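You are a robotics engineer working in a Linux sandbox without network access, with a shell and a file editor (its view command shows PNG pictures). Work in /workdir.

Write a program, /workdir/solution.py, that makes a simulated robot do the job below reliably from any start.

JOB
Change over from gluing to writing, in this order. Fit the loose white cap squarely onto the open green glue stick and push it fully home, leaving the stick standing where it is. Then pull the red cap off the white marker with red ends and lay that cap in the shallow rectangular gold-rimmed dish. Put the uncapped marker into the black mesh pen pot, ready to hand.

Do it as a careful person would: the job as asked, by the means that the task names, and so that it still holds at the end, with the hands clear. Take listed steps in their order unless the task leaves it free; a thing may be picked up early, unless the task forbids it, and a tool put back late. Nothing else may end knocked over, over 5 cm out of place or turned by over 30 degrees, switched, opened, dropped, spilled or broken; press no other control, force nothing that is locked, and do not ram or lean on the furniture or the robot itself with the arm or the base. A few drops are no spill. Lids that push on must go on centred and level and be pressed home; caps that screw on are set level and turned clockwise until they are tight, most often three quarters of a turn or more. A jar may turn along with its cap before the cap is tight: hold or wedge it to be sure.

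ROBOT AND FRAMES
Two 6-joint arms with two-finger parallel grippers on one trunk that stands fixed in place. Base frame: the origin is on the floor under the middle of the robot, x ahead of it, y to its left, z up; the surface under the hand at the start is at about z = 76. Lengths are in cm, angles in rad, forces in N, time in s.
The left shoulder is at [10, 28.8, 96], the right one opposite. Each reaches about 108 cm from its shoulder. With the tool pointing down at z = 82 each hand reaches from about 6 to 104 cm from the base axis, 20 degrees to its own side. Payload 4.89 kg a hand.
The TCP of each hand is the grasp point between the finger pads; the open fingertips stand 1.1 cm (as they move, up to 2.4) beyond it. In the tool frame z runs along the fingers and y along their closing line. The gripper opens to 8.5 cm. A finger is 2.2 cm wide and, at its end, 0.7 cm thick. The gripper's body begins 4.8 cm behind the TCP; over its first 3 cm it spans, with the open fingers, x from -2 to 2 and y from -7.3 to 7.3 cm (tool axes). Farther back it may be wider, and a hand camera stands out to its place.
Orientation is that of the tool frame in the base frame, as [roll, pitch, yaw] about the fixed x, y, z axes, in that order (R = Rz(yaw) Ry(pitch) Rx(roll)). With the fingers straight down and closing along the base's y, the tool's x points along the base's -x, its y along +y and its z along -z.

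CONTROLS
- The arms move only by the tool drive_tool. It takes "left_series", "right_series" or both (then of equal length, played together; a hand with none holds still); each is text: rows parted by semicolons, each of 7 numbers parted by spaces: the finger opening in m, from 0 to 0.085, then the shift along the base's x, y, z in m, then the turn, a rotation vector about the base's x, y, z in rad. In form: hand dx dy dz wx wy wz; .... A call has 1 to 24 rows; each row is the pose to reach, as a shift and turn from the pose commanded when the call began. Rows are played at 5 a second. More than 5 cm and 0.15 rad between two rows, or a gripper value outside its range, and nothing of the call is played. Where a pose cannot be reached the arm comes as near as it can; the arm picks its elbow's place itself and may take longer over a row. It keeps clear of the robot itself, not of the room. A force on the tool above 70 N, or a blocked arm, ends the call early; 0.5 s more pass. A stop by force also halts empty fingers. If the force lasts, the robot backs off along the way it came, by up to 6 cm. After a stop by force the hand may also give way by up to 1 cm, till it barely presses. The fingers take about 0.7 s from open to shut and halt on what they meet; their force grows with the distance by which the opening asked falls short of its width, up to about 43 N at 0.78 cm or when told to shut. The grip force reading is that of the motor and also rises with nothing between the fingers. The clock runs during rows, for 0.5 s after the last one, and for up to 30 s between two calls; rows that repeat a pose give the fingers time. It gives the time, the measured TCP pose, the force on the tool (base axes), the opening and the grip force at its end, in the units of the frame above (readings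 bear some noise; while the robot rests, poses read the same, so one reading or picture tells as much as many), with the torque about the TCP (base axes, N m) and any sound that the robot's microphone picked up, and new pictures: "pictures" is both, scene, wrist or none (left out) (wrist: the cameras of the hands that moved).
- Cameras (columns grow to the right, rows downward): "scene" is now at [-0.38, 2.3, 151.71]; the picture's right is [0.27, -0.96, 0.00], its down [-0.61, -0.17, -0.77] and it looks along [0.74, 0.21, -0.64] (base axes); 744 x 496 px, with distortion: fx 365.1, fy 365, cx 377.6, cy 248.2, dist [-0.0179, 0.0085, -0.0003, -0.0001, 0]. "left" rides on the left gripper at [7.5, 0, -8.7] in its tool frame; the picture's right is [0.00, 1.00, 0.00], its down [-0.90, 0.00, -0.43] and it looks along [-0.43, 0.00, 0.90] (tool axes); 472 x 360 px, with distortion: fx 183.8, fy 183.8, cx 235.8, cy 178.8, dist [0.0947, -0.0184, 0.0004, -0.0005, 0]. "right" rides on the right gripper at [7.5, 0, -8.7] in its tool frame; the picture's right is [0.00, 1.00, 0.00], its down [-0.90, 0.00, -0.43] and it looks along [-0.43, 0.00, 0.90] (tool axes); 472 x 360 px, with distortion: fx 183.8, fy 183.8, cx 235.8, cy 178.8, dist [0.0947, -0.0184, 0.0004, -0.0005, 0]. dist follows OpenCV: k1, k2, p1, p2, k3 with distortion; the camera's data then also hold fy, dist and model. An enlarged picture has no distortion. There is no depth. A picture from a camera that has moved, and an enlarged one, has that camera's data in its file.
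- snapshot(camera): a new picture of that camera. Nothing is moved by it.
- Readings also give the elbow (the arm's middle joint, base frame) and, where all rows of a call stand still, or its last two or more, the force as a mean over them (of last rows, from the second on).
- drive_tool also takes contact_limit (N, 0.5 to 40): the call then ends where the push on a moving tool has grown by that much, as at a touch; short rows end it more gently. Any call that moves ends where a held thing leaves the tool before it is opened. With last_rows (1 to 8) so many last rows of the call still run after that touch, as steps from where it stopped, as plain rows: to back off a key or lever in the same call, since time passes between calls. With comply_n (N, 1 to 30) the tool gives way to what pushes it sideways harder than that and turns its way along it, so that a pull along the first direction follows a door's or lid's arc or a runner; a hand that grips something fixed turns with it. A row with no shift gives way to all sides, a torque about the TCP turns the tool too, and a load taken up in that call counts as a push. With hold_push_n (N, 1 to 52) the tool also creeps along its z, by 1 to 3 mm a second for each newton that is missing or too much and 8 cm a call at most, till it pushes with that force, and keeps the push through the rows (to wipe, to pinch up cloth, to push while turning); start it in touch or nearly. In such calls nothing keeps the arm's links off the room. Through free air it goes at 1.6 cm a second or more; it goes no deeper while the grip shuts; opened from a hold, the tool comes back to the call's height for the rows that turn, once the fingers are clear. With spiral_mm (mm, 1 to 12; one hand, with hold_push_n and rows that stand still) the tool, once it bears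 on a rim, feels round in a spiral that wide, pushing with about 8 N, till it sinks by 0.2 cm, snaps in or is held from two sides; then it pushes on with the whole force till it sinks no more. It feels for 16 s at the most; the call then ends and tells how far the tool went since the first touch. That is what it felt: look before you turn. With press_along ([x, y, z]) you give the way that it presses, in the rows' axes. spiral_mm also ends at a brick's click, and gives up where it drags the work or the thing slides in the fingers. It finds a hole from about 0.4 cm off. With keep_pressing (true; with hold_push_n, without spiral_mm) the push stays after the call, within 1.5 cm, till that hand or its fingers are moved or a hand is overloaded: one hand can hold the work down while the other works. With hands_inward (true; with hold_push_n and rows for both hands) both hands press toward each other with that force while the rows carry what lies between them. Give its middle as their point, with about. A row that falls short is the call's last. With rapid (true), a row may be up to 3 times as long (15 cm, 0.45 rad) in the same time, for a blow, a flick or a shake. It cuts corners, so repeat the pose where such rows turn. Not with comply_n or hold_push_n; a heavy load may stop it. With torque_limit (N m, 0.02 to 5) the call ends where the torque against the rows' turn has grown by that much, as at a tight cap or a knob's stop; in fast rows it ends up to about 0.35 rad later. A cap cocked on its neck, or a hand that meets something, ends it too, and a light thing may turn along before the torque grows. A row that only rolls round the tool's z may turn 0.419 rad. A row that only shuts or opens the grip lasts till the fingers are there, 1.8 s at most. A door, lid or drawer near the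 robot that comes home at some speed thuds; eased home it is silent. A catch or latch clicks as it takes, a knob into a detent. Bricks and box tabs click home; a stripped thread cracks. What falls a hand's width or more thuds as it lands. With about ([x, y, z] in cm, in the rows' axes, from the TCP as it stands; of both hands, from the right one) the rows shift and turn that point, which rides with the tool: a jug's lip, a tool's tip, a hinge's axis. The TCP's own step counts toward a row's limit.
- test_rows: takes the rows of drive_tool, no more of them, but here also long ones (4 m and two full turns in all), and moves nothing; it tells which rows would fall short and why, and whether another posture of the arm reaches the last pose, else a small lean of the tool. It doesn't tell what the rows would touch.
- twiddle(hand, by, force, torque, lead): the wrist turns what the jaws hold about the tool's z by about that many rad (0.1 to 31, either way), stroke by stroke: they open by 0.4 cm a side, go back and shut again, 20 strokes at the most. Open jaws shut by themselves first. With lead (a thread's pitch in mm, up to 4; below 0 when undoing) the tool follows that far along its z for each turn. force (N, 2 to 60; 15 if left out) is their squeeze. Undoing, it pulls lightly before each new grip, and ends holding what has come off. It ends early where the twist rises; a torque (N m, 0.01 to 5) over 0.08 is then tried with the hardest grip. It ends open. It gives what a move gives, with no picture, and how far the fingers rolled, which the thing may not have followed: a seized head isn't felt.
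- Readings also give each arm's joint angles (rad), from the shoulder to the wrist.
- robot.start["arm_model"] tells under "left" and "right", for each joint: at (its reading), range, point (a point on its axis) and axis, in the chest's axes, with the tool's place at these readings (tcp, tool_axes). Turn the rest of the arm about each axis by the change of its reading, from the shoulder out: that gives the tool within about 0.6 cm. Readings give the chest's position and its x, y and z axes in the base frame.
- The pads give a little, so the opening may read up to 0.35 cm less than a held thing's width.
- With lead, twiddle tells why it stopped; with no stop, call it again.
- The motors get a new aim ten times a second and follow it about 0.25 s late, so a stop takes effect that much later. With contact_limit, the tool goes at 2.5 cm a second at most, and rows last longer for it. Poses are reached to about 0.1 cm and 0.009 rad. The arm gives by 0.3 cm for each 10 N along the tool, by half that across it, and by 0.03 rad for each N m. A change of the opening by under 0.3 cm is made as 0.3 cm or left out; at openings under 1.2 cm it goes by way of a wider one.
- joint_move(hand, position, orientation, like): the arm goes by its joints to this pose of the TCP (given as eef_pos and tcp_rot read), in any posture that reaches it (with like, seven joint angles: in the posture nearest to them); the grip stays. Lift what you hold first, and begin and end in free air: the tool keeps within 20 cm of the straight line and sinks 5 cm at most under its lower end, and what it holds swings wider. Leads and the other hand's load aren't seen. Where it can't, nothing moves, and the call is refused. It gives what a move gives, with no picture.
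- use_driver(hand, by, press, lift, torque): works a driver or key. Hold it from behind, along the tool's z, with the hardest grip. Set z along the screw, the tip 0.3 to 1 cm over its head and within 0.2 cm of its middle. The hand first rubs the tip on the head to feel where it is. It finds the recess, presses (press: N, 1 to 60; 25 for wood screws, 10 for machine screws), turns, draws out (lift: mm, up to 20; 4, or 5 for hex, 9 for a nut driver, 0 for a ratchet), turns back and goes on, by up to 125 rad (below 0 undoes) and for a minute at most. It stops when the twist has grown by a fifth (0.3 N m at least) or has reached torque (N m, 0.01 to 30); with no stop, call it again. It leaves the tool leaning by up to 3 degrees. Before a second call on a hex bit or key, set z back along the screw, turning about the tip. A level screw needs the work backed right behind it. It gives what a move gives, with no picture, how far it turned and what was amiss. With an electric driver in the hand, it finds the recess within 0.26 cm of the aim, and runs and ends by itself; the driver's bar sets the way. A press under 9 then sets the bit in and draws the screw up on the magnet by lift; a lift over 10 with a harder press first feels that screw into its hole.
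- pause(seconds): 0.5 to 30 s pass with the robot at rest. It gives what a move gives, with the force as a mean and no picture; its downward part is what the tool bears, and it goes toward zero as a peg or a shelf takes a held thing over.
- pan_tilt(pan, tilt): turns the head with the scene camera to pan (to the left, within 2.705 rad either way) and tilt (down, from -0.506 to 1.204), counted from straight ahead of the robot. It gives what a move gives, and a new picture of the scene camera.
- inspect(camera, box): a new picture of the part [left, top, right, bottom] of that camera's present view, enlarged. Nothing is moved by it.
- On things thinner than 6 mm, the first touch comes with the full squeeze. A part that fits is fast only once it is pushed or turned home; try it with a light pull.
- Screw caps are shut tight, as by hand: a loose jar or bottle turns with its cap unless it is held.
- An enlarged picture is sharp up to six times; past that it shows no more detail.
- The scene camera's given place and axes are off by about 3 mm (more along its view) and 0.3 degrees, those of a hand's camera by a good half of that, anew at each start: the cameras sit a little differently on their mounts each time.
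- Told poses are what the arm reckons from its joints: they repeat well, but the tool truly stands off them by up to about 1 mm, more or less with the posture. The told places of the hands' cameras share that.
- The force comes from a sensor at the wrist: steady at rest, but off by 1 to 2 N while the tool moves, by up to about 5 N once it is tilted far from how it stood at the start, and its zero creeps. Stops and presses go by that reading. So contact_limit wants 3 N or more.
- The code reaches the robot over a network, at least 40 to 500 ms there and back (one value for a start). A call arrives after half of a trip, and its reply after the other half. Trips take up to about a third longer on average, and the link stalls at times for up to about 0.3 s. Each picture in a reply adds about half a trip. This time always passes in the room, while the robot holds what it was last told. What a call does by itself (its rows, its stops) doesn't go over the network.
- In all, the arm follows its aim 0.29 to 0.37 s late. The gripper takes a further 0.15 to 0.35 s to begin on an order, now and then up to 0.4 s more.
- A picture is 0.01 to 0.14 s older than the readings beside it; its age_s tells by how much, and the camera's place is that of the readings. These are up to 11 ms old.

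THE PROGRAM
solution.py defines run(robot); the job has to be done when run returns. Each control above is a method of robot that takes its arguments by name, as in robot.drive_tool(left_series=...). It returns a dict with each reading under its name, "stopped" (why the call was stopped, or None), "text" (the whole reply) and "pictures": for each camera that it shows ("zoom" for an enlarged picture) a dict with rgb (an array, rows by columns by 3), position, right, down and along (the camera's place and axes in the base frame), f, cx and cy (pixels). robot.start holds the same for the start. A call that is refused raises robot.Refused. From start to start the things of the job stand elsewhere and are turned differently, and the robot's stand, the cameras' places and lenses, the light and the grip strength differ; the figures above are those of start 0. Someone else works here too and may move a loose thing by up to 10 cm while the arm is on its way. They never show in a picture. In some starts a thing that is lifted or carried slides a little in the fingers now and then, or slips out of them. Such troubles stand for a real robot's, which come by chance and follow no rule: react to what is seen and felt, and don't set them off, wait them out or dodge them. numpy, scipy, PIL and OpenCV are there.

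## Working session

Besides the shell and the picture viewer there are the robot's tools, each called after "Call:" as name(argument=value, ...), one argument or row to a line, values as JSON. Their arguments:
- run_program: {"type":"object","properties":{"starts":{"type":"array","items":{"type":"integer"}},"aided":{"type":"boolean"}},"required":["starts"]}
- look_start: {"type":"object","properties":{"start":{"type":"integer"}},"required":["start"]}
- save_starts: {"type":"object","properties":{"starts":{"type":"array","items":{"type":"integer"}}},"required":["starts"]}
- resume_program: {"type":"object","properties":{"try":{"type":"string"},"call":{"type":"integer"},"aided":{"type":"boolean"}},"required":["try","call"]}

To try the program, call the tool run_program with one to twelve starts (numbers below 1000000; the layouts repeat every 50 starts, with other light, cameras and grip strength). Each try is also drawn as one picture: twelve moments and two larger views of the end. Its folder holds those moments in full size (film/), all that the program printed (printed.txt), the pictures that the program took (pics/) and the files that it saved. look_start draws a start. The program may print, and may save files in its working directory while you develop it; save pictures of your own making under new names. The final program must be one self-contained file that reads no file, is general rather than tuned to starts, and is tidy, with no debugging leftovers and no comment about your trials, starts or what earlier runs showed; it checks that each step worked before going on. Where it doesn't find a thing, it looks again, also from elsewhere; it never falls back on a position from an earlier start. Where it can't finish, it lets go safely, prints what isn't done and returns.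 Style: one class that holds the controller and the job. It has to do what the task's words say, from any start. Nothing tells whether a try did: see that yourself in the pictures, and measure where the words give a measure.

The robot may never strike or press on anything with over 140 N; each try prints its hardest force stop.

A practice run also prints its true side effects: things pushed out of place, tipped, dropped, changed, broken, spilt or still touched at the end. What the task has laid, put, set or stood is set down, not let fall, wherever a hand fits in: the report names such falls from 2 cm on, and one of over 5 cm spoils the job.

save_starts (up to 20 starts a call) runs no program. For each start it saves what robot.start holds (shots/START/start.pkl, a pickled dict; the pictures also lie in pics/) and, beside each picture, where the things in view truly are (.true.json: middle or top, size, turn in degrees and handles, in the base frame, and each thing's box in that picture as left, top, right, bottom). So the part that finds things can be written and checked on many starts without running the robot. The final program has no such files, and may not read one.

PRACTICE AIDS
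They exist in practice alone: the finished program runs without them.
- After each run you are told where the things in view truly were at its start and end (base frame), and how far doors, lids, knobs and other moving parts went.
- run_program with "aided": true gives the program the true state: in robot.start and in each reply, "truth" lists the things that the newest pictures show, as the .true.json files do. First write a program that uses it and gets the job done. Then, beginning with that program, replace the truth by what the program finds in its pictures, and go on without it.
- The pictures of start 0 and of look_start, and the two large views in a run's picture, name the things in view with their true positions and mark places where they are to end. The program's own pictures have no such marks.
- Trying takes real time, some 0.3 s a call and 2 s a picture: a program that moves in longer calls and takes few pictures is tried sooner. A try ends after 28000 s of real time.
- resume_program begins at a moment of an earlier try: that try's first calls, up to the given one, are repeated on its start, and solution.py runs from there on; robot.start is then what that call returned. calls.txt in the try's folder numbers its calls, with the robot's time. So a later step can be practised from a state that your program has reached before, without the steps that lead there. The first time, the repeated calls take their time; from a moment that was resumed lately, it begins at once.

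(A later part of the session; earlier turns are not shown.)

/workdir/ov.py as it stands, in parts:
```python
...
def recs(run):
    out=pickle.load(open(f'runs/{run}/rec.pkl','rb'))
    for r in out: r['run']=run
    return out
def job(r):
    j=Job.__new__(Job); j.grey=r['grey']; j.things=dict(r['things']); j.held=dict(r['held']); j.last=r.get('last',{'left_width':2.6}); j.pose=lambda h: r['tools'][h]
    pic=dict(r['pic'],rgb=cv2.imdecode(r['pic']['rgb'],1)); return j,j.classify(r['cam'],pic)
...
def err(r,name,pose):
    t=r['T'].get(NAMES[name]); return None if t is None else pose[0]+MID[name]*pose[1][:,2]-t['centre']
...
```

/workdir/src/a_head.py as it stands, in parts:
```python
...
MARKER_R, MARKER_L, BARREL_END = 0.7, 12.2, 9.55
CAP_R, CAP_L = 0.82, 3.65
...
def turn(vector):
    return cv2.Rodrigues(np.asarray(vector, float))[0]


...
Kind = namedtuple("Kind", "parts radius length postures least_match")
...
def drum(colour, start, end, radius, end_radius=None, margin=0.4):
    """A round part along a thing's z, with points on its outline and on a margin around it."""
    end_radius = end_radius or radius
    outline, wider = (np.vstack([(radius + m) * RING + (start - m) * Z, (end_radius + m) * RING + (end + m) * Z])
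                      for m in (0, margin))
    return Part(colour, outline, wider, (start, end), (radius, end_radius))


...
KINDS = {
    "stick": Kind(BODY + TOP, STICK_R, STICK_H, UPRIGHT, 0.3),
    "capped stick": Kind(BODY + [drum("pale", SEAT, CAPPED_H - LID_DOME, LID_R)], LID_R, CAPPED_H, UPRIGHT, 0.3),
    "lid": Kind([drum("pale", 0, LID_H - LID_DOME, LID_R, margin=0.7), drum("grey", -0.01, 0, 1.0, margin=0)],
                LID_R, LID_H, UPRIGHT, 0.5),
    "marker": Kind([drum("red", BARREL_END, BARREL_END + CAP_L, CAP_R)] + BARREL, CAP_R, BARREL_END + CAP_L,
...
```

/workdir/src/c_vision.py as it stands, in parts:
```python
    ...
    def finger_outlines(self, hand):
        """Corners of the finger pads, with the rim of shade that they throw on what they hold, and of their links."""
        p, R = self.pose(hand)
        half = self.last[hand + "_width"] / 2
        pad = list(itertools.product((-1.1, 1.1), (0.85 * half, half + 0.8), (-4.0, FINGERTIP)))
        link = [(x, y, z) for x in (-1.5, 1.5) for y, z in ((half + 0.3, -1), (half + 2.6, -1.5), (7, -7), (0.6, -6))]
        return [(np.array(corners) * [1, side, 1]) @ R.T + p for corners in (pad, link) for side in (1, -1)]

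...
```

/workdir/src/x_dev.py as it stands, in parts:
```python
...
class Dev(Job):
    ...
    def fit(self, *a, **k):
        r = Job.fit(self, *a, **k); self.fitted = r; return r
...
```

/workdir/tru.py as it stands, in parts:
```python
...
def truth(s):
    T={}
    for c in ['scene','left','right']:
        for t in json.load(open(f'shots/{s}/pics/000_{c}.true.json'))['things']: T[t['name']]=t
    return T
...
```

```bash
cd /workdir; cat src/f_marker.py; cat src/x_dev.py; cat src/t_mk.py src/t_run.py mk.sh lg.sh
```

```text
    # ---- the marker, from hand to hand ----

    def marker_grips(self, name, wanted):
        """Grips from above on the lying marker, those of the wanted hand first."""
        spots = np.arange(5, KINDS[name].length - 1 if name == "marker" else BARREL_END - 1, 0.5)
        for hand, spot, lean, side in itertools.product(HANDS, spots, (0, -0.35, -0.7, 0.35, 0.7), (1, -1)):
            cost = 0.08 * abs(spot - 6.5) + max(-lean, 4 * lean) + 0.5 * (side < 0) + 6 * (hand != wanted)
            yield hand, self.rod_grip(self.things[name], spot, lean, side, MARKER_R - 0.1), cost

    def meeting(self, tail_hand, visits):
        """A level pose for the marker in free air, where each hand reaches these poses in the marker's frame."""
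        for z, x, y, angle in itertools.product((93, 99, 105), (56, 62, 50), (-6, 0, -12), (0.8, 1.1, 0.5)):
            marker = np.array([x, y * INWARD[tail_hand], z]), frame(heading(angle * INWARD[tail_hand]), Z)
            angles = [[self.solve(hand, *compose(marker, visit), 0.3) for visit in visits[hand]] for hand in HANDS]
            if all(q is not None and abs(q[5]) < 2.98 for q in angles[0] + angles[1]):
                arms = [np.vstack([self.arm_spheres(hand, q, 3.4) for q in qs]) for hand, qs in zip(HANDS, angles)]
                if (self.clearance(np.vstack(arms), floor=TABLE + 3) > 3
                        and self.apart(*(arm[arm[:, 3] > 1.5] for arm in arms)) > 1):
                    return marker
        raise Trouble("there is no place for the hands to meet")

    def hand_over(self, giver, tail_hand, grip, *later):
        """Pass the marker to the other hand, which takes this grip; the giver is to reach the later ones."""
        taker, name = OTHER[giver], self.held[giver][0]
        away = compose(grip, (-6 * Z, np.eye(3)))
        self.check_hold(giver)
        marker = self.meeting(tail_hand, {giver: [inverse(self.held[giver][1]), *later], taker: [grip, away]})
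        self.log('meeting', marker[0], marker[1][:, 2])
        self.travel(giver, *self.tool_for(giver, marker))
        if self.check_hold(giver) > 0.5:
            self.move(giver, *self.tool_for(giver, marker))
        self.opening[taker] = 3.4
        self.travel(taker, *compose(self.in_hand(giver), away))
        for _ in range(3):
            self.move(taker, *compose(self.in_hand(giver), grip), step=1.5)
            self.take(taker, name, self.in_hand(giver))
            self.check_hold(taker, hidden=self.finger_outlines(giver))
            if np.linalg.norm(self.held[taker][1][0] - inverse(grip)[0]) < (0.2 if taker == tail_hand else 0.7):
                break
            self.held[giver] = name, compose(inverse(self.pose(giver)), self.in_hand(taker))
            self.release(taker, 3.4)
        else:
            raise Trouble("the %s hand gets no good hold of the marker" % taker)
        self.release(giver, 3.4)

    @staticmethod
    def tail_grip(bite):
        """Grip on the marker's last bite cm, in its own frame, with the fingers nearly along it."""
        R = turn(-DIP * Y)
        return bite * Z - R @ [0.3, 0, FINGERTIP], R

    def take_by_tail(self, name, hand, bite):
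        """Bring the lying marker into this hand, by way of the other one; gives that one's grip on the cap."""
        for _ in range(3):
            giver = self.pick(name, lambda: self.marker_grips(name, OTHER[hand]), 3.4)
            axes = self.held[giver][1][1]
            if giver != hand and axes[2, 2] < 0.2:
                cap_grip = self.rod_grip((np.zeros(3), np.eye(3)), 11.5, 0, np.sign(axes[0, 2]), CAP_R)
                self.hand_over(giver, hand, self.tail_grip(bite), cap_grip)
                return cap_grip
            self.set_down(giver, frame(X, Z))
        raise Trouble("the marker cannot be brought into the %s hand" % hand)

    def gap(self, holder):
        """How far the cap in one hand is drawn off the marker in the other."""
        (tail, axes), (mouth, _) = self.in_hand(holder), self.in_hand(OTHER[holder])
        return (mouth - tail) @ axes[:, 2] - BARREL_END

    def pull_cap(self, holder, cap_grip):
        """Pull the cap off with the free hand, and leave it hanging on the marker's nose."""
        puller = OTHER[holder]
        self.check_hold(holder, hidden=self.finger_outlines(puller))
        marker = self.in_hand(holder)
        way = marker[1][:, 2]
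        self.move(puller, *compose(marker, cap_grip), step=2.0)
        self.take(puller, "cap", compose(marker, (BARREL_END * Z, np.eye(3))))
        self.held[holder] = "bare marker", self.held[holder][1]
        self.dev_gap(holder, 'before')
        self.heard = ""
        self.shift(puller, 0.9 * way, step=0.3)
        if "pop" not in self.heard:
            raise Trouble("the cap did not come off")
        for _ in range(4):
            if abs(GAP - self.gap(holder)) < 0.025:
                break
            self.shift(puller, (GAP - self.gap(holder)) * way)
        self.dev_gap(holder, 'after')
        self.release(puller, 3.6)
        self.shift(puller, 5 * Z)
        self.park(puller)

    # ---- the dish ----

    def reach(self, lane, depth, height, roll=ROLLS[0], aside=0.0):
        """Joint angles that bring the nib this far past the dish's rim or as near as may be, and that depth."""
        entry = lane.entry + aside * INWARD[lane.hand] * Y
        bearing = self.outward(lane.hand, entry)
        z = heading(bearing + 0.06 * roll * INWARD[lane.hand], lane.pitch)
        R = turn(-INWARD[lane.hand] * roll * z) @ frame(z, Z)
        for less in np.arange(0, 14, 0.04):
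            nib = at_height(entry + (depth - less) * heading(bearing), height)
            q = self.solve(lane.hand, nib - R @ lane.nib, R, 0.06)
            if q is not None:
                return q, depth - less
        raise Trouble("the dish is out of reach")

    def lane(self, hand, marker):
        """The flattest clear way into the dish's near corner for a marker held so, and how deep it leads."""
        centre, axes = self.things["dish"]
        corner = axes[:, :2] @ (np.sign([-axes[0, 0], -INWARD[hand] * axes[1, 1]]) * (DISH_HALF - [0, 1.8]))
        for pitch in np.radians(np.arange(27, 44)):
            lane = Lane(hand, marker[0] + MARKER_L * marker[1][:, 2], centre + corner, pitch)
            rolled, depth = self.reach(lane, DEEP, HIGH, ROLLS[1])
            angles = [rolled] + [self.reach(lane, far, LOW)[0] for far in (DEEP, depth - 2)]
            spheres = np.vstack([self.arm_spheres(hand, q, 1.4) for q in angles])
            if self.clearance(spheres[spheres[:, 3] > 1.5], ["dish", "marker", "bare marker", "cap"], CLUTTER) > 0.6:
                return lane, depth
        return lane, -np.inf

    def choose_hold(self):
        """The hand and the bite on the marker's tail that reach into the dish best."""
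        offers = [(self.lane(hand, inverse(self.tail_grip(bite)))[1], bite, hand)
                  for hand in HANDS for bite in (0.6, 1.2, 1.8)]
        self.log('offers', *['%s%.1f:%.1f' % (h[0], b, d) for d, b, h in offers])
        depth, bite, hand = max(offers)
        if depth < 0.3:
            raise Trouble("the dish is out of reach")
        return hand, bite

    def glide(self, hand, *goals, step=0.5):
        """Go through these joint angles."""
        starts = [self.joints(hand), *goals]
        self.play({hand: [pose for a, b in zip(starts, goals) for pose in self.arc(hand, a, b, step)]})

    def hanging_cap(self, hand):
        return compose(self.in_hand(hand), ((BARREL_END + GAP) * Z - 0.1 * X, turn(-0.19 * Y)))

    def lay_cap(self, hand):
        lane, _ = self.lane(hand, self.held[hand][1])
        self.travel(hand, *self.chain(hand, self.reach(lane, -1, 83.2, aside=2)[0])[:2], step=3.0, swivel=0.1)
        self.check_hold(hand, hidden=[self.outline("cap", self.hanging_cap(hand))])
        self.confirm("dish", hand)
        lane, depth = self.lane(hand, self.held[hand][1])
        self.log('lane', np.degrees(lane.pitch), depth, lane.entry, lane.nib)
        self.lane_now = lane
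        if depth < 0.3:
            raise Trouble("the dish is out of reach")
        level, rolled = (self.reach(lane, depth, HIGH, roll)[0] for roll in ROLLS)
        self.glide(hand, self.reach(lane, depth, HIGH + 2)[0], level, step=1.0)
        self.dev_state(lane, 'there', True)
        for i in range(5):
            self.glide(hand, rolled, level, step=4.0)
            self.dev_state(lane, 'roll', i in (1, 4))
        far = self.reach(lane, DEEP, LOW)[1]
        for _ in range(4):
            for depth, height in ((far, HIGH), (far, LOW), (far - 0.6, LOW), (far - 0.6, HIGH)):
                self.glide(hand, self.reach(lane, depth, height)[0])
                self.dev_state(lane, 'ratchet')
        self.glide(hand, self.reach(lane, far - 0.6, HIGH + 2)[0], step=1.0)
        for aside in (-2, 6):
            self.glide(hand, self.reach(lane, -1, 83.2, aside=aside)[0], step=1.5)
            self.dev_state(lane, 'view', True)

    def uncap_marker(self):
        self.survey(self.stick, "pot", "dish", "marker")
        for name in (self.stick, "pot", "dish"):
            self.look_closely(name)
        hand, bite = self.choose_hold()
        self.pull_cap(hand, self.take_by_tail("marker", hand, bite))
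        self.lay_cap(hand)

    # ---- the pen pot ----

    def pot_offers(self, hand):
        """Tool poses that stand the held marker in the pot, clear of its rim."""
        floor, down = self.things["pot"][0] + POT_FLOOR * Z, np.sign(self.held[hand][1][1][2, 2])
        for slope, way, spin in itertools.product((0.15, 0.32, 0.5), RING[::2], RING[::2]):
            up = unit(Z + slope * way)
            marker = floor - 4.5 * slope * way + (down > 0) * MARKER_L * up, frame(-down * up, spin)
            pose = self.tool_for(hand, marker)
            if self.solve(hand, *pose, 0.25) is not None:
                spheres = self.hand_spheres(hand, *pose, 3.0)
                x, y, z = (spheres[:, :3] - self.things["pot"][0]).T
                gap = np.min(np.hypot(np.hypot(x, y) - POT_R, np.maximum(z - POT_H, 0)) - spheres[:, 3])
                if gap > 0.5:
                    yield hand, pose, max(0, 1.5 - gap) + slope

    def stow_marker(self):
        (hand,) = self.held
        if not any(self.room_for(hand, pose, 3.0, ["pot"]) for _, pose, _ in self.pot_offers(hand)):
            self.hand_over(hand, hand, self.rod_grip((np.zeros(3), np.eye(3)), 7.7, -0.9, -1, 0.6))
            self.shift(hand, -6 * self.pose(hand)[1][:, 2])
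            self.park(hand)
            hand = OTHER[hand]
        for _ in range(4):
            _, (p, R) = self.best_pose(self.pot_offers(hand), 3.0, ["pot"])
            self.travel(hand, p + HOVER * Z, R)
            if max(self.check_hold(hand), self.confirm("pot", hand)) < 0.6:
                break
        _, (p, R) = self.best_pose(self.pot_offers(hand), 3.0, ["pot"])
        self.travel(hand, p + HOVER * Z, R)
        height = self.feel_down(hand, p, R, 1.5, 0.8)
        self.log('pot floor %.2f' % height, R[:, 2])
        if height > 1.5:
            raise Trouble("the marker met something on the way into the pot")
        self.release(hand, 3.0)
        self.shift(hand, HOVER * Z, step=2.0)
        self.look_closely("pot")

# ---- dev ----
import pickle, time
NAMES = {'stick': 'glue stick', 'capped stick': 'glue stick', 'lid': 'glue stick cap', 'marker': 'red marker', 'bare marker': 'red marker',
         'cap': 'red marker cap', 'pot': 'pen pot', 'dish': 'gold-rimmed dish'}
MID = {'stick': 4.15, 'capped stick': 4.15, 'lid': 1.35, 'marker': 6.1, 'bare marker': 6.1, 'cap': 1.85, 'pot': 4.9, 'dish': -0.9}
np.set_printoptions(precision=2, suppress=True, linewidth=170)
PASSIVE = True
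LOG = open('log.txt', 'w')
class Dev(Job):
    records = []; n = 0; T = {}; quality = 0
    def log(self, *a): print('%3d %4.0f' % (self.n, self.last['time_s']), *a, file=LOG, flush=True)
    def call(self, name, **k):
        r = Job.call(self, name, **k); self.n += 1
        if r.get('truth'): self.T = {t['name']: t for t in r['truth']}
        h = [l for l in r['text'].split('\n') if 'heard' in l]
        if r.get('stopped') or h: self.log('   ', (r.get('stopped') or '')[:90], *h)
        return r
    def err(self, name, pose):
        t = self.T.get(NAMES[name])
        if t is None: return 'notruth'
        return '%s tilt %s' % (pose[0] + MID[name] * pose[1][:, 2] - t['centre'], t['tilt'])
    def look(self, camera, points=None):
        p = Job.look(self, camera, points); self.pic = p; self.cam = camera
        return p
    def keep(self, tag, **k):
        p = {a: b for a, b in self.pic.items() if a not in ('colours', 'tones')}
        p['rgb'] = cv2.imencode('.png', p['rgb'])[1]
        self.records.append(dict(tag=tag, n=self.n, pic=p, cam=self.cam, grey=self.grey, T=dict(self.T), things=dict(self.things), held=dict(self.held),
                                 last={k: v for k, v in self.last.items() if 'width' in k}, tools={h: self.pose(h) for h in HANDS}, **k))
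    def fit(self, *a, **k):
        r = Job.fit(self, *a, **k); self.fitted = r; return r
    def measure(self, name, camera, pose):
        ok = Job.measure(self, name, camera, pose)
        self.log('measure', name, camera, 'q %.2f s %.0f' % self.fitted[1:], 'z', self.fitted[0][1][:, 2], '' if ok else 'REJECT', self.err(name, self.fitted[0]))
        self.keep('measure', name=name, pose=pose)
        return ok
    def take(self, hand, name, pose):
        try: Job.take(self, hand, name, pose)
        finally: self.log('take', hand, name, 'w', self.last[hand + '_width'], 'F', self.last[hand + '_grasp_force'], self.err(name, self.in_hand(hand)) if hand in self.held else '')
    def check_hold(self, hand, *a, **k):
        name, before = self.held[hand][0], self.in_hand(hand)
        d = Job.check_hold(self, hand, *a, **k); p, R = self.held[hand][1]
        self.log('hold', hand, name, 'moved %.2f q %.2f s %.0f' % (d, *self.fitted[1:]), p, 'ang %.1f' % np.degrees(np.arctan2(R[0, 2], R[2, 2])), 'err', self.err(name, self.in_hand(hand)))
        self.keep('hold', hand=hand, name=name, before=before, items=[(name, self.in_hand(hand))], hidden=k.get('hidden', a[1] if len(a) > 1 else ()))
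        if PASSIVE and 'marker' in name: self.held[hand] = name, compose(inverse(self.pose(hand)), before); return 0.0
        return d
    def dev_aim(self, hand, lid, stick, a, b):
        self.keep('aim', items=[('lid', lid), ('stick', stick)]); self.log('aim %.2f %.2f' % (a, b), 'lid', self.err('lid', lid), 'stick', self.err('stick', stick), 'off', stick[0] - lid[0])
    def dev_gap(self, holder, tag):
        a = OTHER[holder]; cap, mk = self.in_hand(a), self.in_hand(holder)
        pic = self.look(a, np.vstack([self.outline('cap', cap), self.outline('cap', (cap[0] - 3 * cap[1][:, 2], cap[1]))]))
        self.keep('gap', items=[('cap', cap), ('bare marker', mk)], holder=holder, told=self.gap(holder))
        t = self.T; d = np.array(t['red marker cap']['centre']) - t['red marker']['centre'] if 'red marker cap' in t and 'red marker' in t else np.zeros(3)
        self.log('gap', tag, 'told %.2f' % self.gap(holder), 'true %.2f' % (np.linalg.norm(d) - 5.3), 'w', self.last[a + '_width'], self.last[holder + '_width'])
    def dev_state(self, lane, tag, picture=False):
        h = lane.hand; p, R = self.pose(h); nib = p + R @ lane.nib
        if picture:
            self.look(h, np.vstack([at_height(lane.entry, 78) + 2 * X + 4 * RING, nib + 2 * RING])); self.keep('state', lane=tuple(lane), items=[('bare marker', self.in_hand(h))])
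        d = self.T.get('gold-rimmed dish'); c = self.T.get('red marker cap'); m = self.T.get('red marker')
        f = lambda v: '(%.1f %.1f %.2f)' % (v[0] - d['centre'][0] + 5.6, (v[1] - d['centre'][1]) * INWARD[h] + 7.9, v[2])
        self.log(tag, 'nib', f(nib), 'cap', c and (f(c['centre']), c['tilt'], c['yaw']), self.err('bare marker', self.in_hand(h)) if picture else '')
    def dev_offset(self, attempt): return np.zeros(3)
def run(robot):
    j = Dev(robot)
    try: j.run()
    except Exception as e:
        import traceback; j.log(traceback.format_exc()); print("EXC", e)
    finally:
        pickle.dump(j.records, open('rec.pkl', 'wb')); j.log('cpu %.0f' % time.process_time())
    def run(self):
        self.stick = "stick"
        self.uncap_marker()
        self.stow_marker()
        for hand in HANDS: self.park(hand)
    def run(self):
        self.cap_glue()
#!/bin/bash
cd /workdir/src; cat a_head.py b_motion.py c_vision.py d_grip.py e_glue.py f_marker.py "$@" x_dev.py > ../solution.py; python3 -m py_compile ../solution.py
#!/bin/bash
# lg.sh pattern run...
p=$1; shift; for d in "$@"; do for r in runs/${d}*; do echo "== $r"; grep -E "$p" $r/log.txt | cut -c1-200; done; done
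```

```bash
cd /workdir; cat t21.py; cat ov.py; cat tru.py; cat t15.py; cat t16.py; ls runs
```

```text
from ov import *
import time,sys
def hold(j,pic,hand,name,before,hidden):
    p,R=j.pose(hand); x,y,z=R.T; pivot=p+1.8*z; way=before[1][:,2]
    hidden=[*hidden,*j.finger_outlines(hand)]
    guesses=[(pivot+turn(a*y)@(before[0]+s*way-pivot),turn(a*y)@before[1]) for a in np.arange(-0.4,0.41,0.02) for s in np.arange(-1,1.1,0.2)]
    return j.fit(name,before,[pic],(x,y,z),(y,np.cross(y,way)),hidden,guesses)
if __name__=='__main__':
  ims=[]
  for run in ('028_start0','028_start19','028_start17'):
    for r in recs(run):
        if r['tag']=='hold':
            j,pic=job(r); t=time.time(); hid=r['hidden'] if len(r['hidden'])>1 else []
            pose,q,e=hold(j,pic,r['hand'],r['name'],r['before'],hid); R=j.pose(r['hand'])[1]
            nib=lambda P:P[0]+12.2*P[1][:,2]
            print(run[4:],r['n'],r['hand'][0],r['name'][:4],'%.2f %3.0f'%(q,e),'dtail',(pose[0]-r['before'][0])@R,'dnib',(nib(pose)-nib(r['before']))@R,'err',err(r,r['name'],pose)@R,'prior',err(r,r['name'],r['before'])@R,'%.1f'%(time.time()-t))
            ims.append(label(draw(j,pic,[(r['name'],pose)]),'%s %d'%(run[9:],r['n'])))
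  sheet(ims,6,260)
import sys,pickle,cv2,numpy as np
def load():
    g={}; exec(''.join(open('src/'+f).read() for f in ('a_head.py','b_motion.py','c_vision.py','d_grip.py','e_glue.py','f_marker.py')),g); return g
G=load(); globals().update({k:v for k,v in G.items() if not k.startswith('__')})
NAMES = {'stick': 'glue stick', 'capped stick': 'glue stick', 'lid': 'glue stick cap', 'marker': 'red marker', 'bare marker': 'red marker','cap': 'red marker cap', 'pot': 'pen pot', 'dish': 'gold-rimmed dish'}
MID = {'stick': 4.15, 'capped stick': 4.15, 'lid': 1.35, 'marker': 6.1, 'bare marker': 6.1, 'cap': 1.85, 'pot': 4.9, 'dish': -0.9}
np.set_printoptions(precision=2,suppress=True,linewidth=170)
def recs(run):
    out=pickle.load(open(f'runs/{run}/rec.pkl','rb'))
    for r in out: r['run']=run
    return out
def job(r):
    j=Job.__new__(Job); j.grey=r['grey']; j.things=dict(r['things']); j.held=dict(r['held']); j.last=r.get('last',{'left_width':2.6}); j.pose=lambda h: r['tools'][h]
    pic=dict(r['pic'],rgb=cv2.imdecode(r['pic']['rgb'],1)); return j,j.classify(r['cam'],pic)
def draw(j,pic,items,colour=None,hidden=()):
    im=(255*(pic['rgb'][...,::-1]/255.)**0.7).astype(np.uint8).copy()
    for name,pose in items:
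        if name in('dish','pot'):
            h=cv2.convexHull(np.round(16*project(pic,j.outline(name,pose))).astype(np.int32)); cv2.polylines(im,[h],True,(0,255,0),1,cv2.LINE_AA,4)
        else:
            for u in project(pic,j.edges(name,pose,pic,hidden)[0]@pose[1].T+pose[0]): cv2.circle(im,tuple(int(v) for v in np.round(16*u)),14,(0,0,255) if 'mark' not in name and name!='cap' else (0,255,0),-1,cv2.LINE_AA,4)
    if colour:
        c=np.clip(pic['colours'][colour]*127+128,0,255).astype(np.uint8); im=np.hstack([im,np.dstack([c]*3)])
    return im
def err(r,name,pose):
    t=r['T'].get(NAMES[name]); return None if t is None else pose[0]+MID[name]*pose[1][:,2]-t['centre']
def sheet(ims,cols,w,name='v/m.png'):
    h=max(int(im.shape[0]*w/im.shape[1]) for im in ims); out=[]
    for im in ims:
        im=cv2.resize(im,(w,int(im.shape[0]*w/im.shape[1])),interpolation=cv2.INTER_AREA); t=np.zeros((h,w,3),np.uint8); t[:im.shape[0]]=im; out.append(t)
    while len(out)%cols: out.append(out[0]*0)
    cv2.imwrite(name,np.vstack([np.hstack(out[i:i+cols]) for i in range(0,len(out),cols)]))
def label(im,s): cv2.putText(im,s,(5,22),0,0.7,(0,255,255),2); return im
if __name__=='__main__':
    ims=[]; mask=sys.argv[1][-1]=='m'
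    for a in sys.argv[3:]:
        run,ns=a.split(':')
        for r in recs(run):
            if str(r['n']) in ns.split(','):
                j,pic=job(r)
                if r['tag']=='measure':
                    n=r['name']; j.look=lambda *a: pic; j.measure(n,r['cam'],r['pose']); pose,q,sh=j.fitted
                    ims.append(label(draw(j,pic,[(n,pose)],KINDS[n].parts[0].colour if mask else None,j.others(n,r['cam'])),'%s %d %s %.2f %.2f'%(run[:3]+run[9:],r['n'],n,q,sh))); print(run,r['n'],n,err(r,n,pose))
                else: ims.append(label(draw(j,pic,r.get('items',[])),'%s %d'%(run,r['n'])))
    sheet(ims,int(sys.argv[1].strip('m')),int(sys.argv[2]))
import json,pickle,numpy as np
def truth(s):
    T={}
    for c in ['scene','left','right']:
        for t in json.load(open(f'shots/{s}/pics/000_{c}.true.json'))['things']: T[t['name']]=t
    return T
def start(s): return pickle.load(open(f'shots/{s}/start.pkl','rb'))
import sys,itertools
from ov import *
from tru import *
class Fake:
    def __init__(s,st): s.start=st
def mk(s):
    j=Job.__new__(Job); st=start(s); j.last=st; j.opening={h:0 for h in HANDS}; j.things={}; j.held={}
    model = st["arm_model"]["right"]; points = np.array(model["point"])[JOINTS]; across = unit(model["axis"][1])
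    j.limits = np.array(model["range"])[JOINTS]; j.root = points[0] + np.round(st["chest position"])
    j.upper = np.linalg.norm(np.cross(points[2] - points[1], across)); j.fore = np.linalg.norm(np.cross(points[3] - points[2], across))
    j.fore_offset = (points[3] - points[0]) @ across; j.offset = (points[4] - points[0]) @ across
    j.knuckle = abs((points[5] - points[4]) @ unit(model["axis"][5])); j.tool = (model["tcp"] - points[4]) @ unit(model["tool_axes"][2])
    T=truth(s)
    j.things['capped stick']=(at_height(T['glue stick']['centre'],76),np.eye(3)); j.things['pot']=(at_height(T['pen pot']['centre'],76),np.eye(3))
    j.things['dish']=(at_height(T['gold-rimmed dish']['centre'],78),np.eye(3))
    j.things['marker']=(at_height(T['red marker']['centre'],76.75)-6.1*Y,frame(Y,Z))
    return j
def angles(j,hand,nib,entry,pitch,depth,height,roll):
    bearing=j.outward(hand,entry)
    z = heading(bearing + 0.06 * roll * INWARD[hand], pitch); R = turn(-INWARD[hand] * roll * z) @ frame(z, Z)
    for reach in np.arange(depth, -8, -0.05):
        q = j.solve(hand, at_height(entry + reach * heading(bearing), height) - R @ nib, R, 0.06)
        if q is not None: return q, reach
    return None,-9
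if __name__=='__main__':
  for s in range(40):
    j=mk(s); out=[]
    for hand in HANDS:
        entry=j.things['dish'][0]-5.6*X-INWARD[hand]*(7.9-1.8)*Y
        nib=np.array([0.3,0,FINGERTIP])+(MARKER_L-0.6)*np.array([np.sin(DIP-0.026),0,np.cos(DIP-0.026)])
        best=None
        for pitch in np.radians(np.arange(25,46,1.0)):
            q,d=angles(j,hand,nib,entry,pitch,4.5,79.45,0.85)
            if q is None: continue
            qs=[q,angles(j,hand,nib,entry,pitch,d,79.45,0.15)[0],angles(j,hand,nib,entry,pitch,min(4.5,d+0.5),78.9,0.15)[0],angles(j,hand,nib,entry,pitch,d-2,78.9,0.15)[0]]
            if any(q is None for q in qs): continue
            sp=np.vstack([j.arm_spheres(hand,q,1.4) for q in qs]); room=j.clearance(sp,['marker','dish'],78.6)
            if room>0.7:
                far=angles(j,hand,nib,entry,pitch,12,79.45,0.85)[1], angles(j,hand,nib,entry,pitch,12,79.1,0.15)[1]
                best='%s p%2.0f d %4.1f/%4.1f room %.1f'%(hand[0],np.degrees(pitch),*far,room); break
        out.append(best)
    print(s,j.things['dish'][0][:2],*out,sep=' | ')
from t15 import *
import time
for s in range(40):
    j=mk(s); j.log=lambda *a: None; t=time.time()
    try: hand,bite=j.choose_hold()
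    except Trouble as e: print(s,e); continue
    A=OTHER[hand]; offers=list(j.marker_grips('marker',A))
    g,pose=j.best_pose(offers,3.4,['marker']); mkp=j.things.pop('marker')
    j.held[g]=('marker',compose(inverse(pose),mkp)); ax=j.held[g][1][1]
    cg=j.rod_grip((np.zeros(3),np.eye(3)),11.5,0,np.sign(ax[0,2]),CAP_R); grip=j.tail_grip(bite)
    try: m=j.meeting(hand,{g:[inverse(j.held[g][1]),cg],hand:[grip,compose(grip,(-6*Z,np.eye(3)))]}); m=(m[0],round(azimuth(m[1][:,2]),1))
    except Trouble as e: m=e
    out=[s,hand,bite,g,j.held[g][1][0],'lean %.2f'%ax[2,2],m]
    j.held={hand:('bare marker',inverse(grip))}
    ok=[o for o in j.pot_offers(hand) if (j.room_for(hand,o[1],3.0,['pot']) or 0)>0.1]
    out.append('pot %d'%len(ok))
    if not ok:
        g2=j.rod_grip((np.zeros(3),np.eye(3)),7.7,-0.9,-1,0.6)
        try: m=j.meeting(hand,{hand:[grip],A:[g2,compose(g2,(-6*Z,np.eye(3)))]}); m=(m[0],round(azimuth(m[1][:,2]),1))
        except Trouble as e: m=e
        j.held={A:('bare marker',inverse(g2))}
        ok=[o for o in j.pot_offers(A) if (j.room_for(A,o[1],3.0,['pot']) or 0)>0.1]; out+=[m,len(ok)]
    print(*out,'%.1fs'%(time.time()-t))
003_start0
004_start0
005_start0
006_start0
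007_start0
008_start0
009_start0
010_start0
011_start0
012_start0
013_start0
014_start1
014_start12
015_start12
016_start17
017_start17
018_start17
019_start17
020_start17
021_start17
022_start11
022_start32
022_start36
022_start7
023_start0
023_start9
024_start1
024_start2
024_start9
025_start3
025_start9
026_start5
027_start0
027_start17
028_start0
028_start17
028_start19
```

View /workdir/start0/pics/000_scene.png

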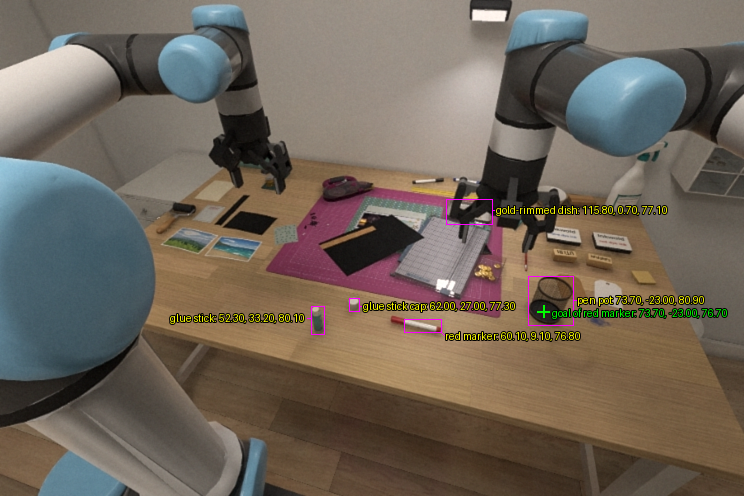

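```bash
cd /workdir; python3 t21.py; python3 - <<'E'
from tru import *
import collections
c=collections.defaultdict(list)
for s in range(40):
    t=truth(s)['gold-rimmed dish']; c[(round(t['centre'][0],1),round(t['centre'][1],1))].append(s)
for k in sorted(c): print(k,c[k])
E
```

```text
start0 29 l mark 0.65  94 dtail [-0.13  0.16  0.09] dnib [-0.13  0.15  0.42] err [-0.19  0.16  0.27] prior [-0.06  0.01  0.01] 0.1
start0 31 l mark 0.71  93 dtail [-0.05  0.22  0.08] dnib [-0.05  0.17  0.32] err [-0.1   0.22  0.25] prior [-0.05  0.02  0.05] 0.1
start0 36 r mark 0.57  57 dtail [-0.14  0.05  0.41] dnib [0.11 0.12 0.35] err [-0.07  0.17  0.38] prior [-0.05  0.09 -0.  ] 0.2
start0 38 r mark 0.69 130 dtail [-0.17  0.03  0.46] dnib [0.08 0.06 0.4 ] err [-0.11  0.15  0.42] prior [-0.06  0.1  -0.01] 0.2
start0 51 r bare 0.41  87 dtail [-0.14 -0.05  0.4 ] dnib [1.1  0.02 0.07] err [0.53 0.04 0.22] prior [ 0.05  0.06 -0.01] 0.1
start0 84 r bare 0.95  98 dtail [-0.   -0.06  0.25] dnib [ 0.12 -0.01  0.22] err [0.09 0.06 0.26] prior [0.03 0.09 0.03] 0.1
start19 30 r mark 0.69 101 dtail [-0.24  0.03  0.22] dnib [-0.25  0.1   0.49] err [-0.07  0.06  0.33] prior [ 0.17 -0.   -0.02] 0.1
start19 33 r mark 0.68  79 dtail [-0.15 -0.05 -0.57] dnib [-0.19 -0.11  0.45] err [-0.07 -0.1  -0.06] prior [ 0.1  -0.02 -0.  ] 0.1
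start19 38 l mark 0.89  67 dtail [-0.08  0.13  0.16] dnib [-0.03  0.09  0.15] err [-0.04  0.08  0.25] prior [ 0.02 -0.03  0.1 ] 0.1
start19 40 l mark 0.88 120 dtail [-0.06  0.16  0.1 ] dnib [-0.01  0.    0.09] err [-0.01  0.05  0.27] prior [ 0.02 -0.03  0.17] 0.1
start19 53 l bare 0.50  95 dtail [-0.19  0.21  0.22] dnib [0.36 0.13 0.09] err [0.07 0.08 0.27] prior [-0.01 -0.09  0.12] 0.2
start19 85 l bare 0.68 113 dtail [-0.1   0.15  0.29] dnib [-0.04  0.2   0.28] err [-0.03  0.06  0.43] prior [ 0.04 -0.12  0.15] 0.1
start19 87 l bare 0.96 109 dtail [-0.    0.1   0.12] dnib [-0.03  0.15  0.12] err [0.06 0.1  0.25] prior [ 0.07 -0.03  0.13] 0.1
start19 91 r bare 0.85  75 dtail [0.1  0.04 0.17] dnib [ 0.32  0.08 -0.  ] err [ 0.15  0.1  -0.04] prior [-0.06  0.04 -0.13] 0.2
start19 97 r bare 0.75 117 dtail [0.07 0.   0.17] dnib [ 0.33  0.1  -0.03] err [ 0.15  0.08 -0.05] prior [-0.05  0.03 -0.12] 0.2
start17 30 r mark 0.70 103 dtail [-0.12  0.01  0.08] dnib [-0.12 -0.03  0.49] err [-0.21 -0.05  0.32] prior [-0.09 -0.05  0.04] 0.1
(115.8, 0.7) [0, 3, 24, 35]
(118.9, 4.0) [5]
(120.8, -4.3) [23, 25, 38]
(120.8, 0.7) [15, 16, 18, 27, 29, 36]
(120.8, 5.7) [2, 4, 7, 9, 31, 32]
(125.5, -5.4) [8]
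(125.8, -4.3) [6, 12, 13, 20, 28, 33, 37]
(125.8, 0.7) [1, 10, 17, 19, 22, 30, 34, 39]
(125.8, 5.7) [14, 21]
(130.2, 1.9) [26]
(130.4, -4.9) [11]
```

View /workdir/v/m.png

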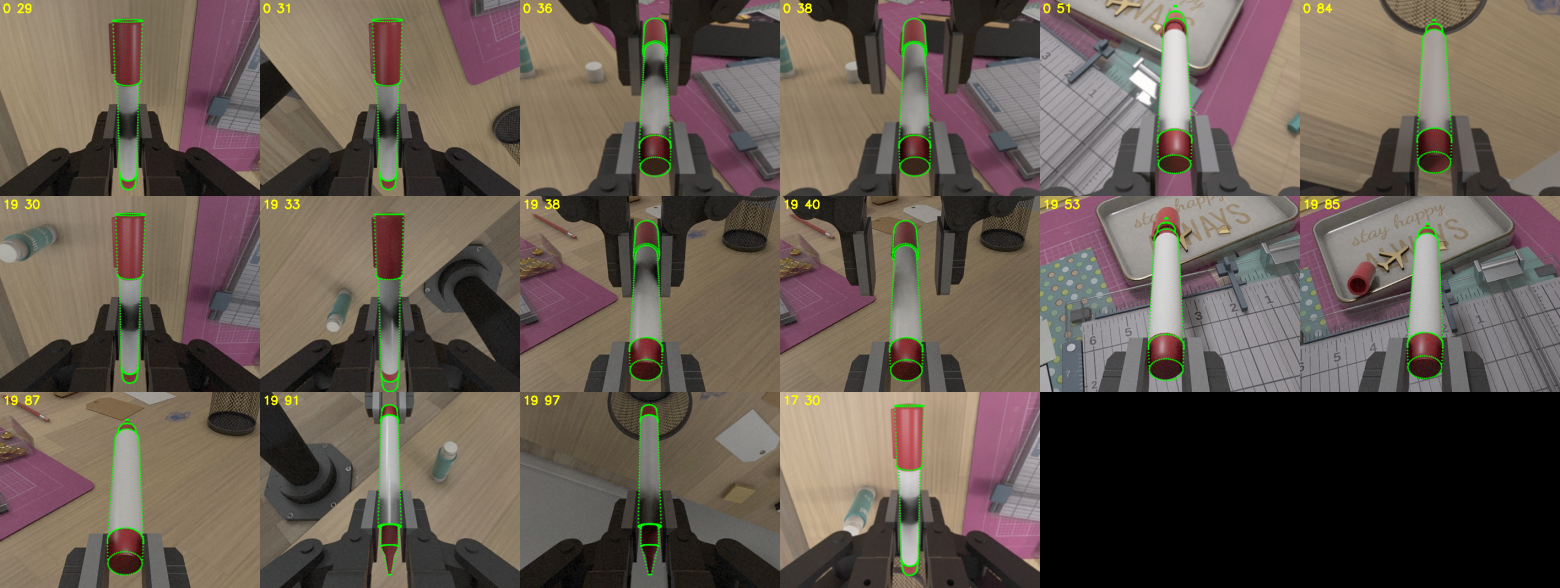

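```bash
cd /workdir; cat > t22.py <<'E'
from ov import *
import time,sys
def hold(j,pic,hand,name,before,hidden):
    p,R=j.pose(hand); x,y,z=R.T; pivot=p+1.8*z; way=before[1][:,2]
    hidden=[*hidden,*j.finger_outlines(hand)]
    guesses=[(pivot+turn(a*y)@(before[0]+s*way-pivot),turn(a*y)@before[1]) for a in np.arange(-0.4,0.41,0.02) for s in np.arange(-1,1.1,0.2)]
    return j.fit(name,before,[pic],(x,y,z),(y,np.cross(y,way)),hidden,guesses)
for sc in (1,0.985,0.97):
  B=[drum("pale", 1.15, BARREL_END, MARKER_R*sc), drum("red", 0, 1.15, 0.62*sc, MARKER_R*sc)]
  KINDS['barrel']=Kind(B,0.7,12.2,[],0.4); KINDS['mk']=Kind([drum("red", BARREL_END, BARREL_END + CAP_L, 0.8*sc)]+B,0.7,13.2,[],0.4)
  print(sc)
  for run in ('028_start0','028_start19','028_start17'):
    for r in recs(run):
        if r['tag']=='hold':
            j,pic=job(r); t=time.time(); hid=r['hidden'] if len(r['hidden'])>1 else []
            pose,q,e=hold(j,pic,r['hand'],'barrel' if r['name']!='marker' else 'mk',r['before'],hid); R=j.pose(r['hand'])[1]
            nib=lambda P:P[0]+12.2*P[1][:,2]
            print(run[4:],r['n'],r['hand'][0],r['name'][:4],'%.2f %3.0f'%(q,e),'dtail',(pose[0]-r['before'][0])@R,'dnib',(nib(pose)-nib(r['before']))@R,'err',err(r,r['name'],pose)@R,'prior',err(r,r['name'],r['before'])@R)
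E
python3 t22.py
```

```text
1
start0 29 l mark 0.65  96 dtail [-0.11  0.16  0.08] dnib [-0.11  0.15  0.33] err [-0.17  0.16  0.21] prior [-0.06  0.01  0.01]
start0 31 l mark 0.70  94 dtail [-0.04  0.22  0.07] dnib [-0.04  0.18  0.28] err [-0.09  0.22  0.23] prior [-0.05  0.02  0.05]
start0 36 r mark 0.58  60 dtail [-0.13  0.06  0.39] dnib [0.1  0.08 0.34] err [-0.07  0.16  0.36] prior [-0.05  0.09 -0.  ]
start0 38 r mark 0.69 130 dtail [-0.08  0.03  0.32] dnib [0.12 0.06 0.27] err [-0.04  0.14  0.29] prior [-0.06  0.1  -0.01]
start0 51 r bare 0.41  70 dtail [-0.28 -0.04  0.61] dnib [1.09 0.02 0.23] err [0.46 0.05 0.41] prior [ 0.05  0.06 -0.01]
start0 84 r bare 0.95  69 dtail [ 0.01 -0.05  0.23] dnib [ 0.14 -0.02  0.2 ] err [0.1  0.06 0.24] prior [0.03 0.09 0.03]
start19 30 r mark 0.69 103 dtail [-0.23  0.03  0.21] dnib [-0.23  0.11  0.41] err [-0.05  0.07  0.29] prior [ 0.17 -0.   -0.02]
start19 33 r mark 0.62  82 dtail [-0.16 -0.1  -0.61] dnib [-0.21 -0.03  0.53] err [-0.08 -0.08 -0.04] prior [ 0.1  -0.02 -0.  ]
start19 38 l mark 0.89  68 dtail [-0.03  0.13  0.07] dnib [-0.01  0.09  0.07] err [0.   0.08 0.17] prior [ 0.02 -0.03  0.1 ]
start19 40 l mark 0.91 128 dtail [-0.05  0.13  0.17] dnib [-0.03  0.11  0.17] err [-0.02  0.09  0.34] prior [ 0.02 -0.03  0.17]
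start19 53 l bare 0.48  87 dtail [-0.25  0.19  0.31] dnib [0.9  0.24 0.01] err [0.31 0.12 0.27] prior [-0.01 -0.09  0.12]
start19 85 l bare 0.60  70 dtail [ 0.39  0.19 -0.23] dnib [-2.91 -0.01  0.02] err [-1.22 -0.03  0.04] prior [ 0.04 -0.12  0.15]
start19 87 l bare 0.96  83 dtail [-0.06  0.11  0.17] dnib [-0.02  0.15  0.16] err [0.03 0.1  0.29] prior [ 0.07 -0.03  0.13]
start19 91 r bare 0.92  44 dtail [-0.02  0.01  0.61] dnib [0.67 0.11 0.1 ] err [0.27 0.1  0.23] prior [-0.06  0.04 -0.13]
start19 97 r bare 0.71  80 dtail [0.07 0.01 0.25] dnib [0.2  0.07 0.15] err [0.08 0.06 0.08] prior [-0.05  0.03 -0.12]
start17 30 r mark 0.71 104 dtail [-0.11 -0.01  0.08] dnib [-0.11 -0.03  0.39] err [-0.2  -0.07  0.28] prior [-0.09 -0.05  0.04]
0.985
start0 29 l mark 0.65  97 dtail [-0.1   0.15  0.07] dnib [-0.1   0.15  0.26] err [-0.16  0.16  0.18] prior [-0.06  0.01  0.01]
start0 31 l mark 0.70  97 dtail [-0.03  0.22  0.06] dnib [-0.03  0.18  0.2 ] err [-0.08  0.22  0.18] prior [-0.05  0.02  0.05]
start0 36 r mark 0.58  62 dtail [-0.06  0.05  0.29] dnib [0.12 0.08 0.25] err [-0.02  0.16  0.27] prior [-0.05  0.09 -0.  ]
start0 38 r mark 0.69 131 dtail [-0.07  0.04  0.31] dnib [0.14 0.05 0.26] err [-0.03  0.15  0.28] prior [-0.06  0.1  -0.01]
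start0 51 r bare 0.38  71 dtail [-0.23 -0.04  0.53] dnib [ 1.16 -0.01  0.15] err [0.52 0.03 0.33] prior [ 0.05  0.06 -0.01]
start0 84 r bare 0.90  69 dtail [-0.14 -0.02  0.32] dnib [ 0.2  -0.04  0.24] err [0.06 0.06 0.31] prior [0.03 0.09 0.03]
start19 30 r mark 0.69 104 dtail [-0.22  0.03  0.2 ] dnib [-0.22  0.11  0.37] err [-0.05  0.06  0.26] prior [ 0.17 -0.   -0.02]
start19 33 r mark 0.63  86 dtail [-0.15 -0.09 -0.62] dnib [-0.2  -0.04  0.47] err [-0.08 -0.08 -0.07] prior [ 0.1  -0.02 -0.  ]
start19 38 l mark 0.90  69 dtail [0.   0.12 0.04] dnib [0.01 0.09 0.04] err [0.03 0.08 0.14] prior [ 0.02 -0.03  0.1 ]
start19 40 l mark 0.91 130 dtail [-0.05  0.12  0.12] dnib [0.02 0.12 0.1 ] err [0.01 0.09 0.28] prior [ 0.02 -0.03  0.17]
start19 53 l bare 0.48  88 dtail [-0.21  0.18  0.25] dnib [ 0.97  0.22 -0.06] err [0.37 0.11 0.21] prior [-0.01 -0.09  0.12]
start19 85 l bare 0.61  74 dtail [ 0.22  0.17 -0.13] dnib [-1.09  0.13  0.08] err [-0.39  0.04  0.12] prior [ 0.04 -0.12  0.15]
start19 87 l bare 0.95  83 dtail [0.06 0.11 0.04] dnib [-0.01  0.15  0.05] err [0.1  0.1  0.17] prior [ 0.07 -0.03  0.13]
start19 91 r bare 0.91  45 dtail [-0.01  0.01  0.55] dnib [ 0.8   0.12 -0.04] err [0.34 0.11 0.13] prior [-0.06  0.04 -0.13]
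start19 97 r bare 0.71  80 dtail [0.08 0.01 0.24] dnib [0.22 0.06 0.13] err [0.1  0.06 0.06] prior [-0.05  0.03 -0.12]
start17 30 r mark 0.71 106 dtail [-0.1   0.    0.06] dnib [-0.1  -0.04  0.36] err [-0.19 -0.07  0.25] prior [-0.09 -0.05  0.04]
0.97
start0 29 l mark 0.65  97 dtail [-0.09  0.14  0.06] dnib [-0.09  0.14  0.2 ] err [-0.15  0.15  0.14] prior [-0.06  0.01  0.01]
start0 31 l mark 0.70  98 dtail [-0.02  0.21  0.05] dnib [-0.02  0.17  0.14] err [-0.07  0.21  0.15] prior [-0.05  0.02  0.05]
start0 36 r mark 0.58  63 dtail [-0.01  0.05  0.23] dnib [0.14 0.09 0.2 ] err [0.02 0.16 0.21] prior [-0.05  0.09 -0.  ]
start0 38 r mark 0.69 131 dtail [0.03 0.04 0.19] dnib [0.17 0.05 0.15] err [0.04 0.15 0.16] prior [-0.06  0.1  -0.01]
start0 51 r bare 0.40  71 dtail [-0.1  -0.05  0.36] dnib [1.1  0.03 0.04] err [0.55 0.05 0.19] prior [ 0.05  0.06 -0.01]
start0 84 r bare 0.90  69 dtail [-0.06 -0.03  0.21] dnib [ 0.24 -0.04  0.14] err [0.12 0.06 0.2 ] prior [0.03 0.09 0.03]
start19 30 r mark 0.69 105 dtail [-0.21  0.03  0.19] dnib [-0.21  0.09  0.3 ] err [-0.04  0.06  0.22] prior [ 0.17 -0.   -0.02]
start19 33 r mark 0.64  88 dtail [-0.16 -0.06 -0.59] dnib [-0.2  -0.05  0.45] err [-0.08 -0.07 -0.07] prior [ 0.1  -0.02 -0.  ]
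start19 38 l mark 0.89  70 dtail [-0.01  0.12  0.06] dnib [0.02 0.09 0.06] err [0.03 0.08 0.16] prior [ 0.02 -0.03  0.1 ]
start19 40 l mark 0.89 130 dtail [-0.05  0.14  0.09] dnib [0.04 0.1  0.07] err [0.01 0.09 0.25] prior [ 0.02 -0.03  0.17]
start19 53 l bare 0.48  89 dtail [-0.13  0.18  0.16] dnib [ 0.92  0.22 -0.12] err [0.38 0.11 0.14] prior [-0.01 -0.09  0.12]
start19 85 l bare 0.64  75 dtail [ 0.14  0.14 -0.01] dnib [-0.48  0.17  0.11] err [-0.13  0.04  0.19] prior [ 0.04 -0.12  0.15]
start19 87 l bare 0.95  85 dtail [ 0.11  0.1  -0.03] dnib [ 0.01  0.15 -0.02] err [0.14 0.1  0.1 ] prior [ 0.07 -0.03  0.13]
start19 91 r bare 0.90  45 dtail [-0.    0.01  0.51] dnib [ 0.89  0.12 -0.13] err [0.38 0.11 0.07] prior [-0.06  0.04 -0.13]
start19 97 r bare 0.69  78 dtail [0.09 0.01 0.23] dnib [0.2  0.07 0.15] err [0.09 0.07 0.07] prior [-0.05  0.03 -0.12]
start17 30 r mark 0.70 107 dtail [-0.09 -0.    0.06] dnib [-0.09 -0.04  0.31] err [-0.18 -0.07  0.22] prior [-0.09 -0.05  0.04]
```

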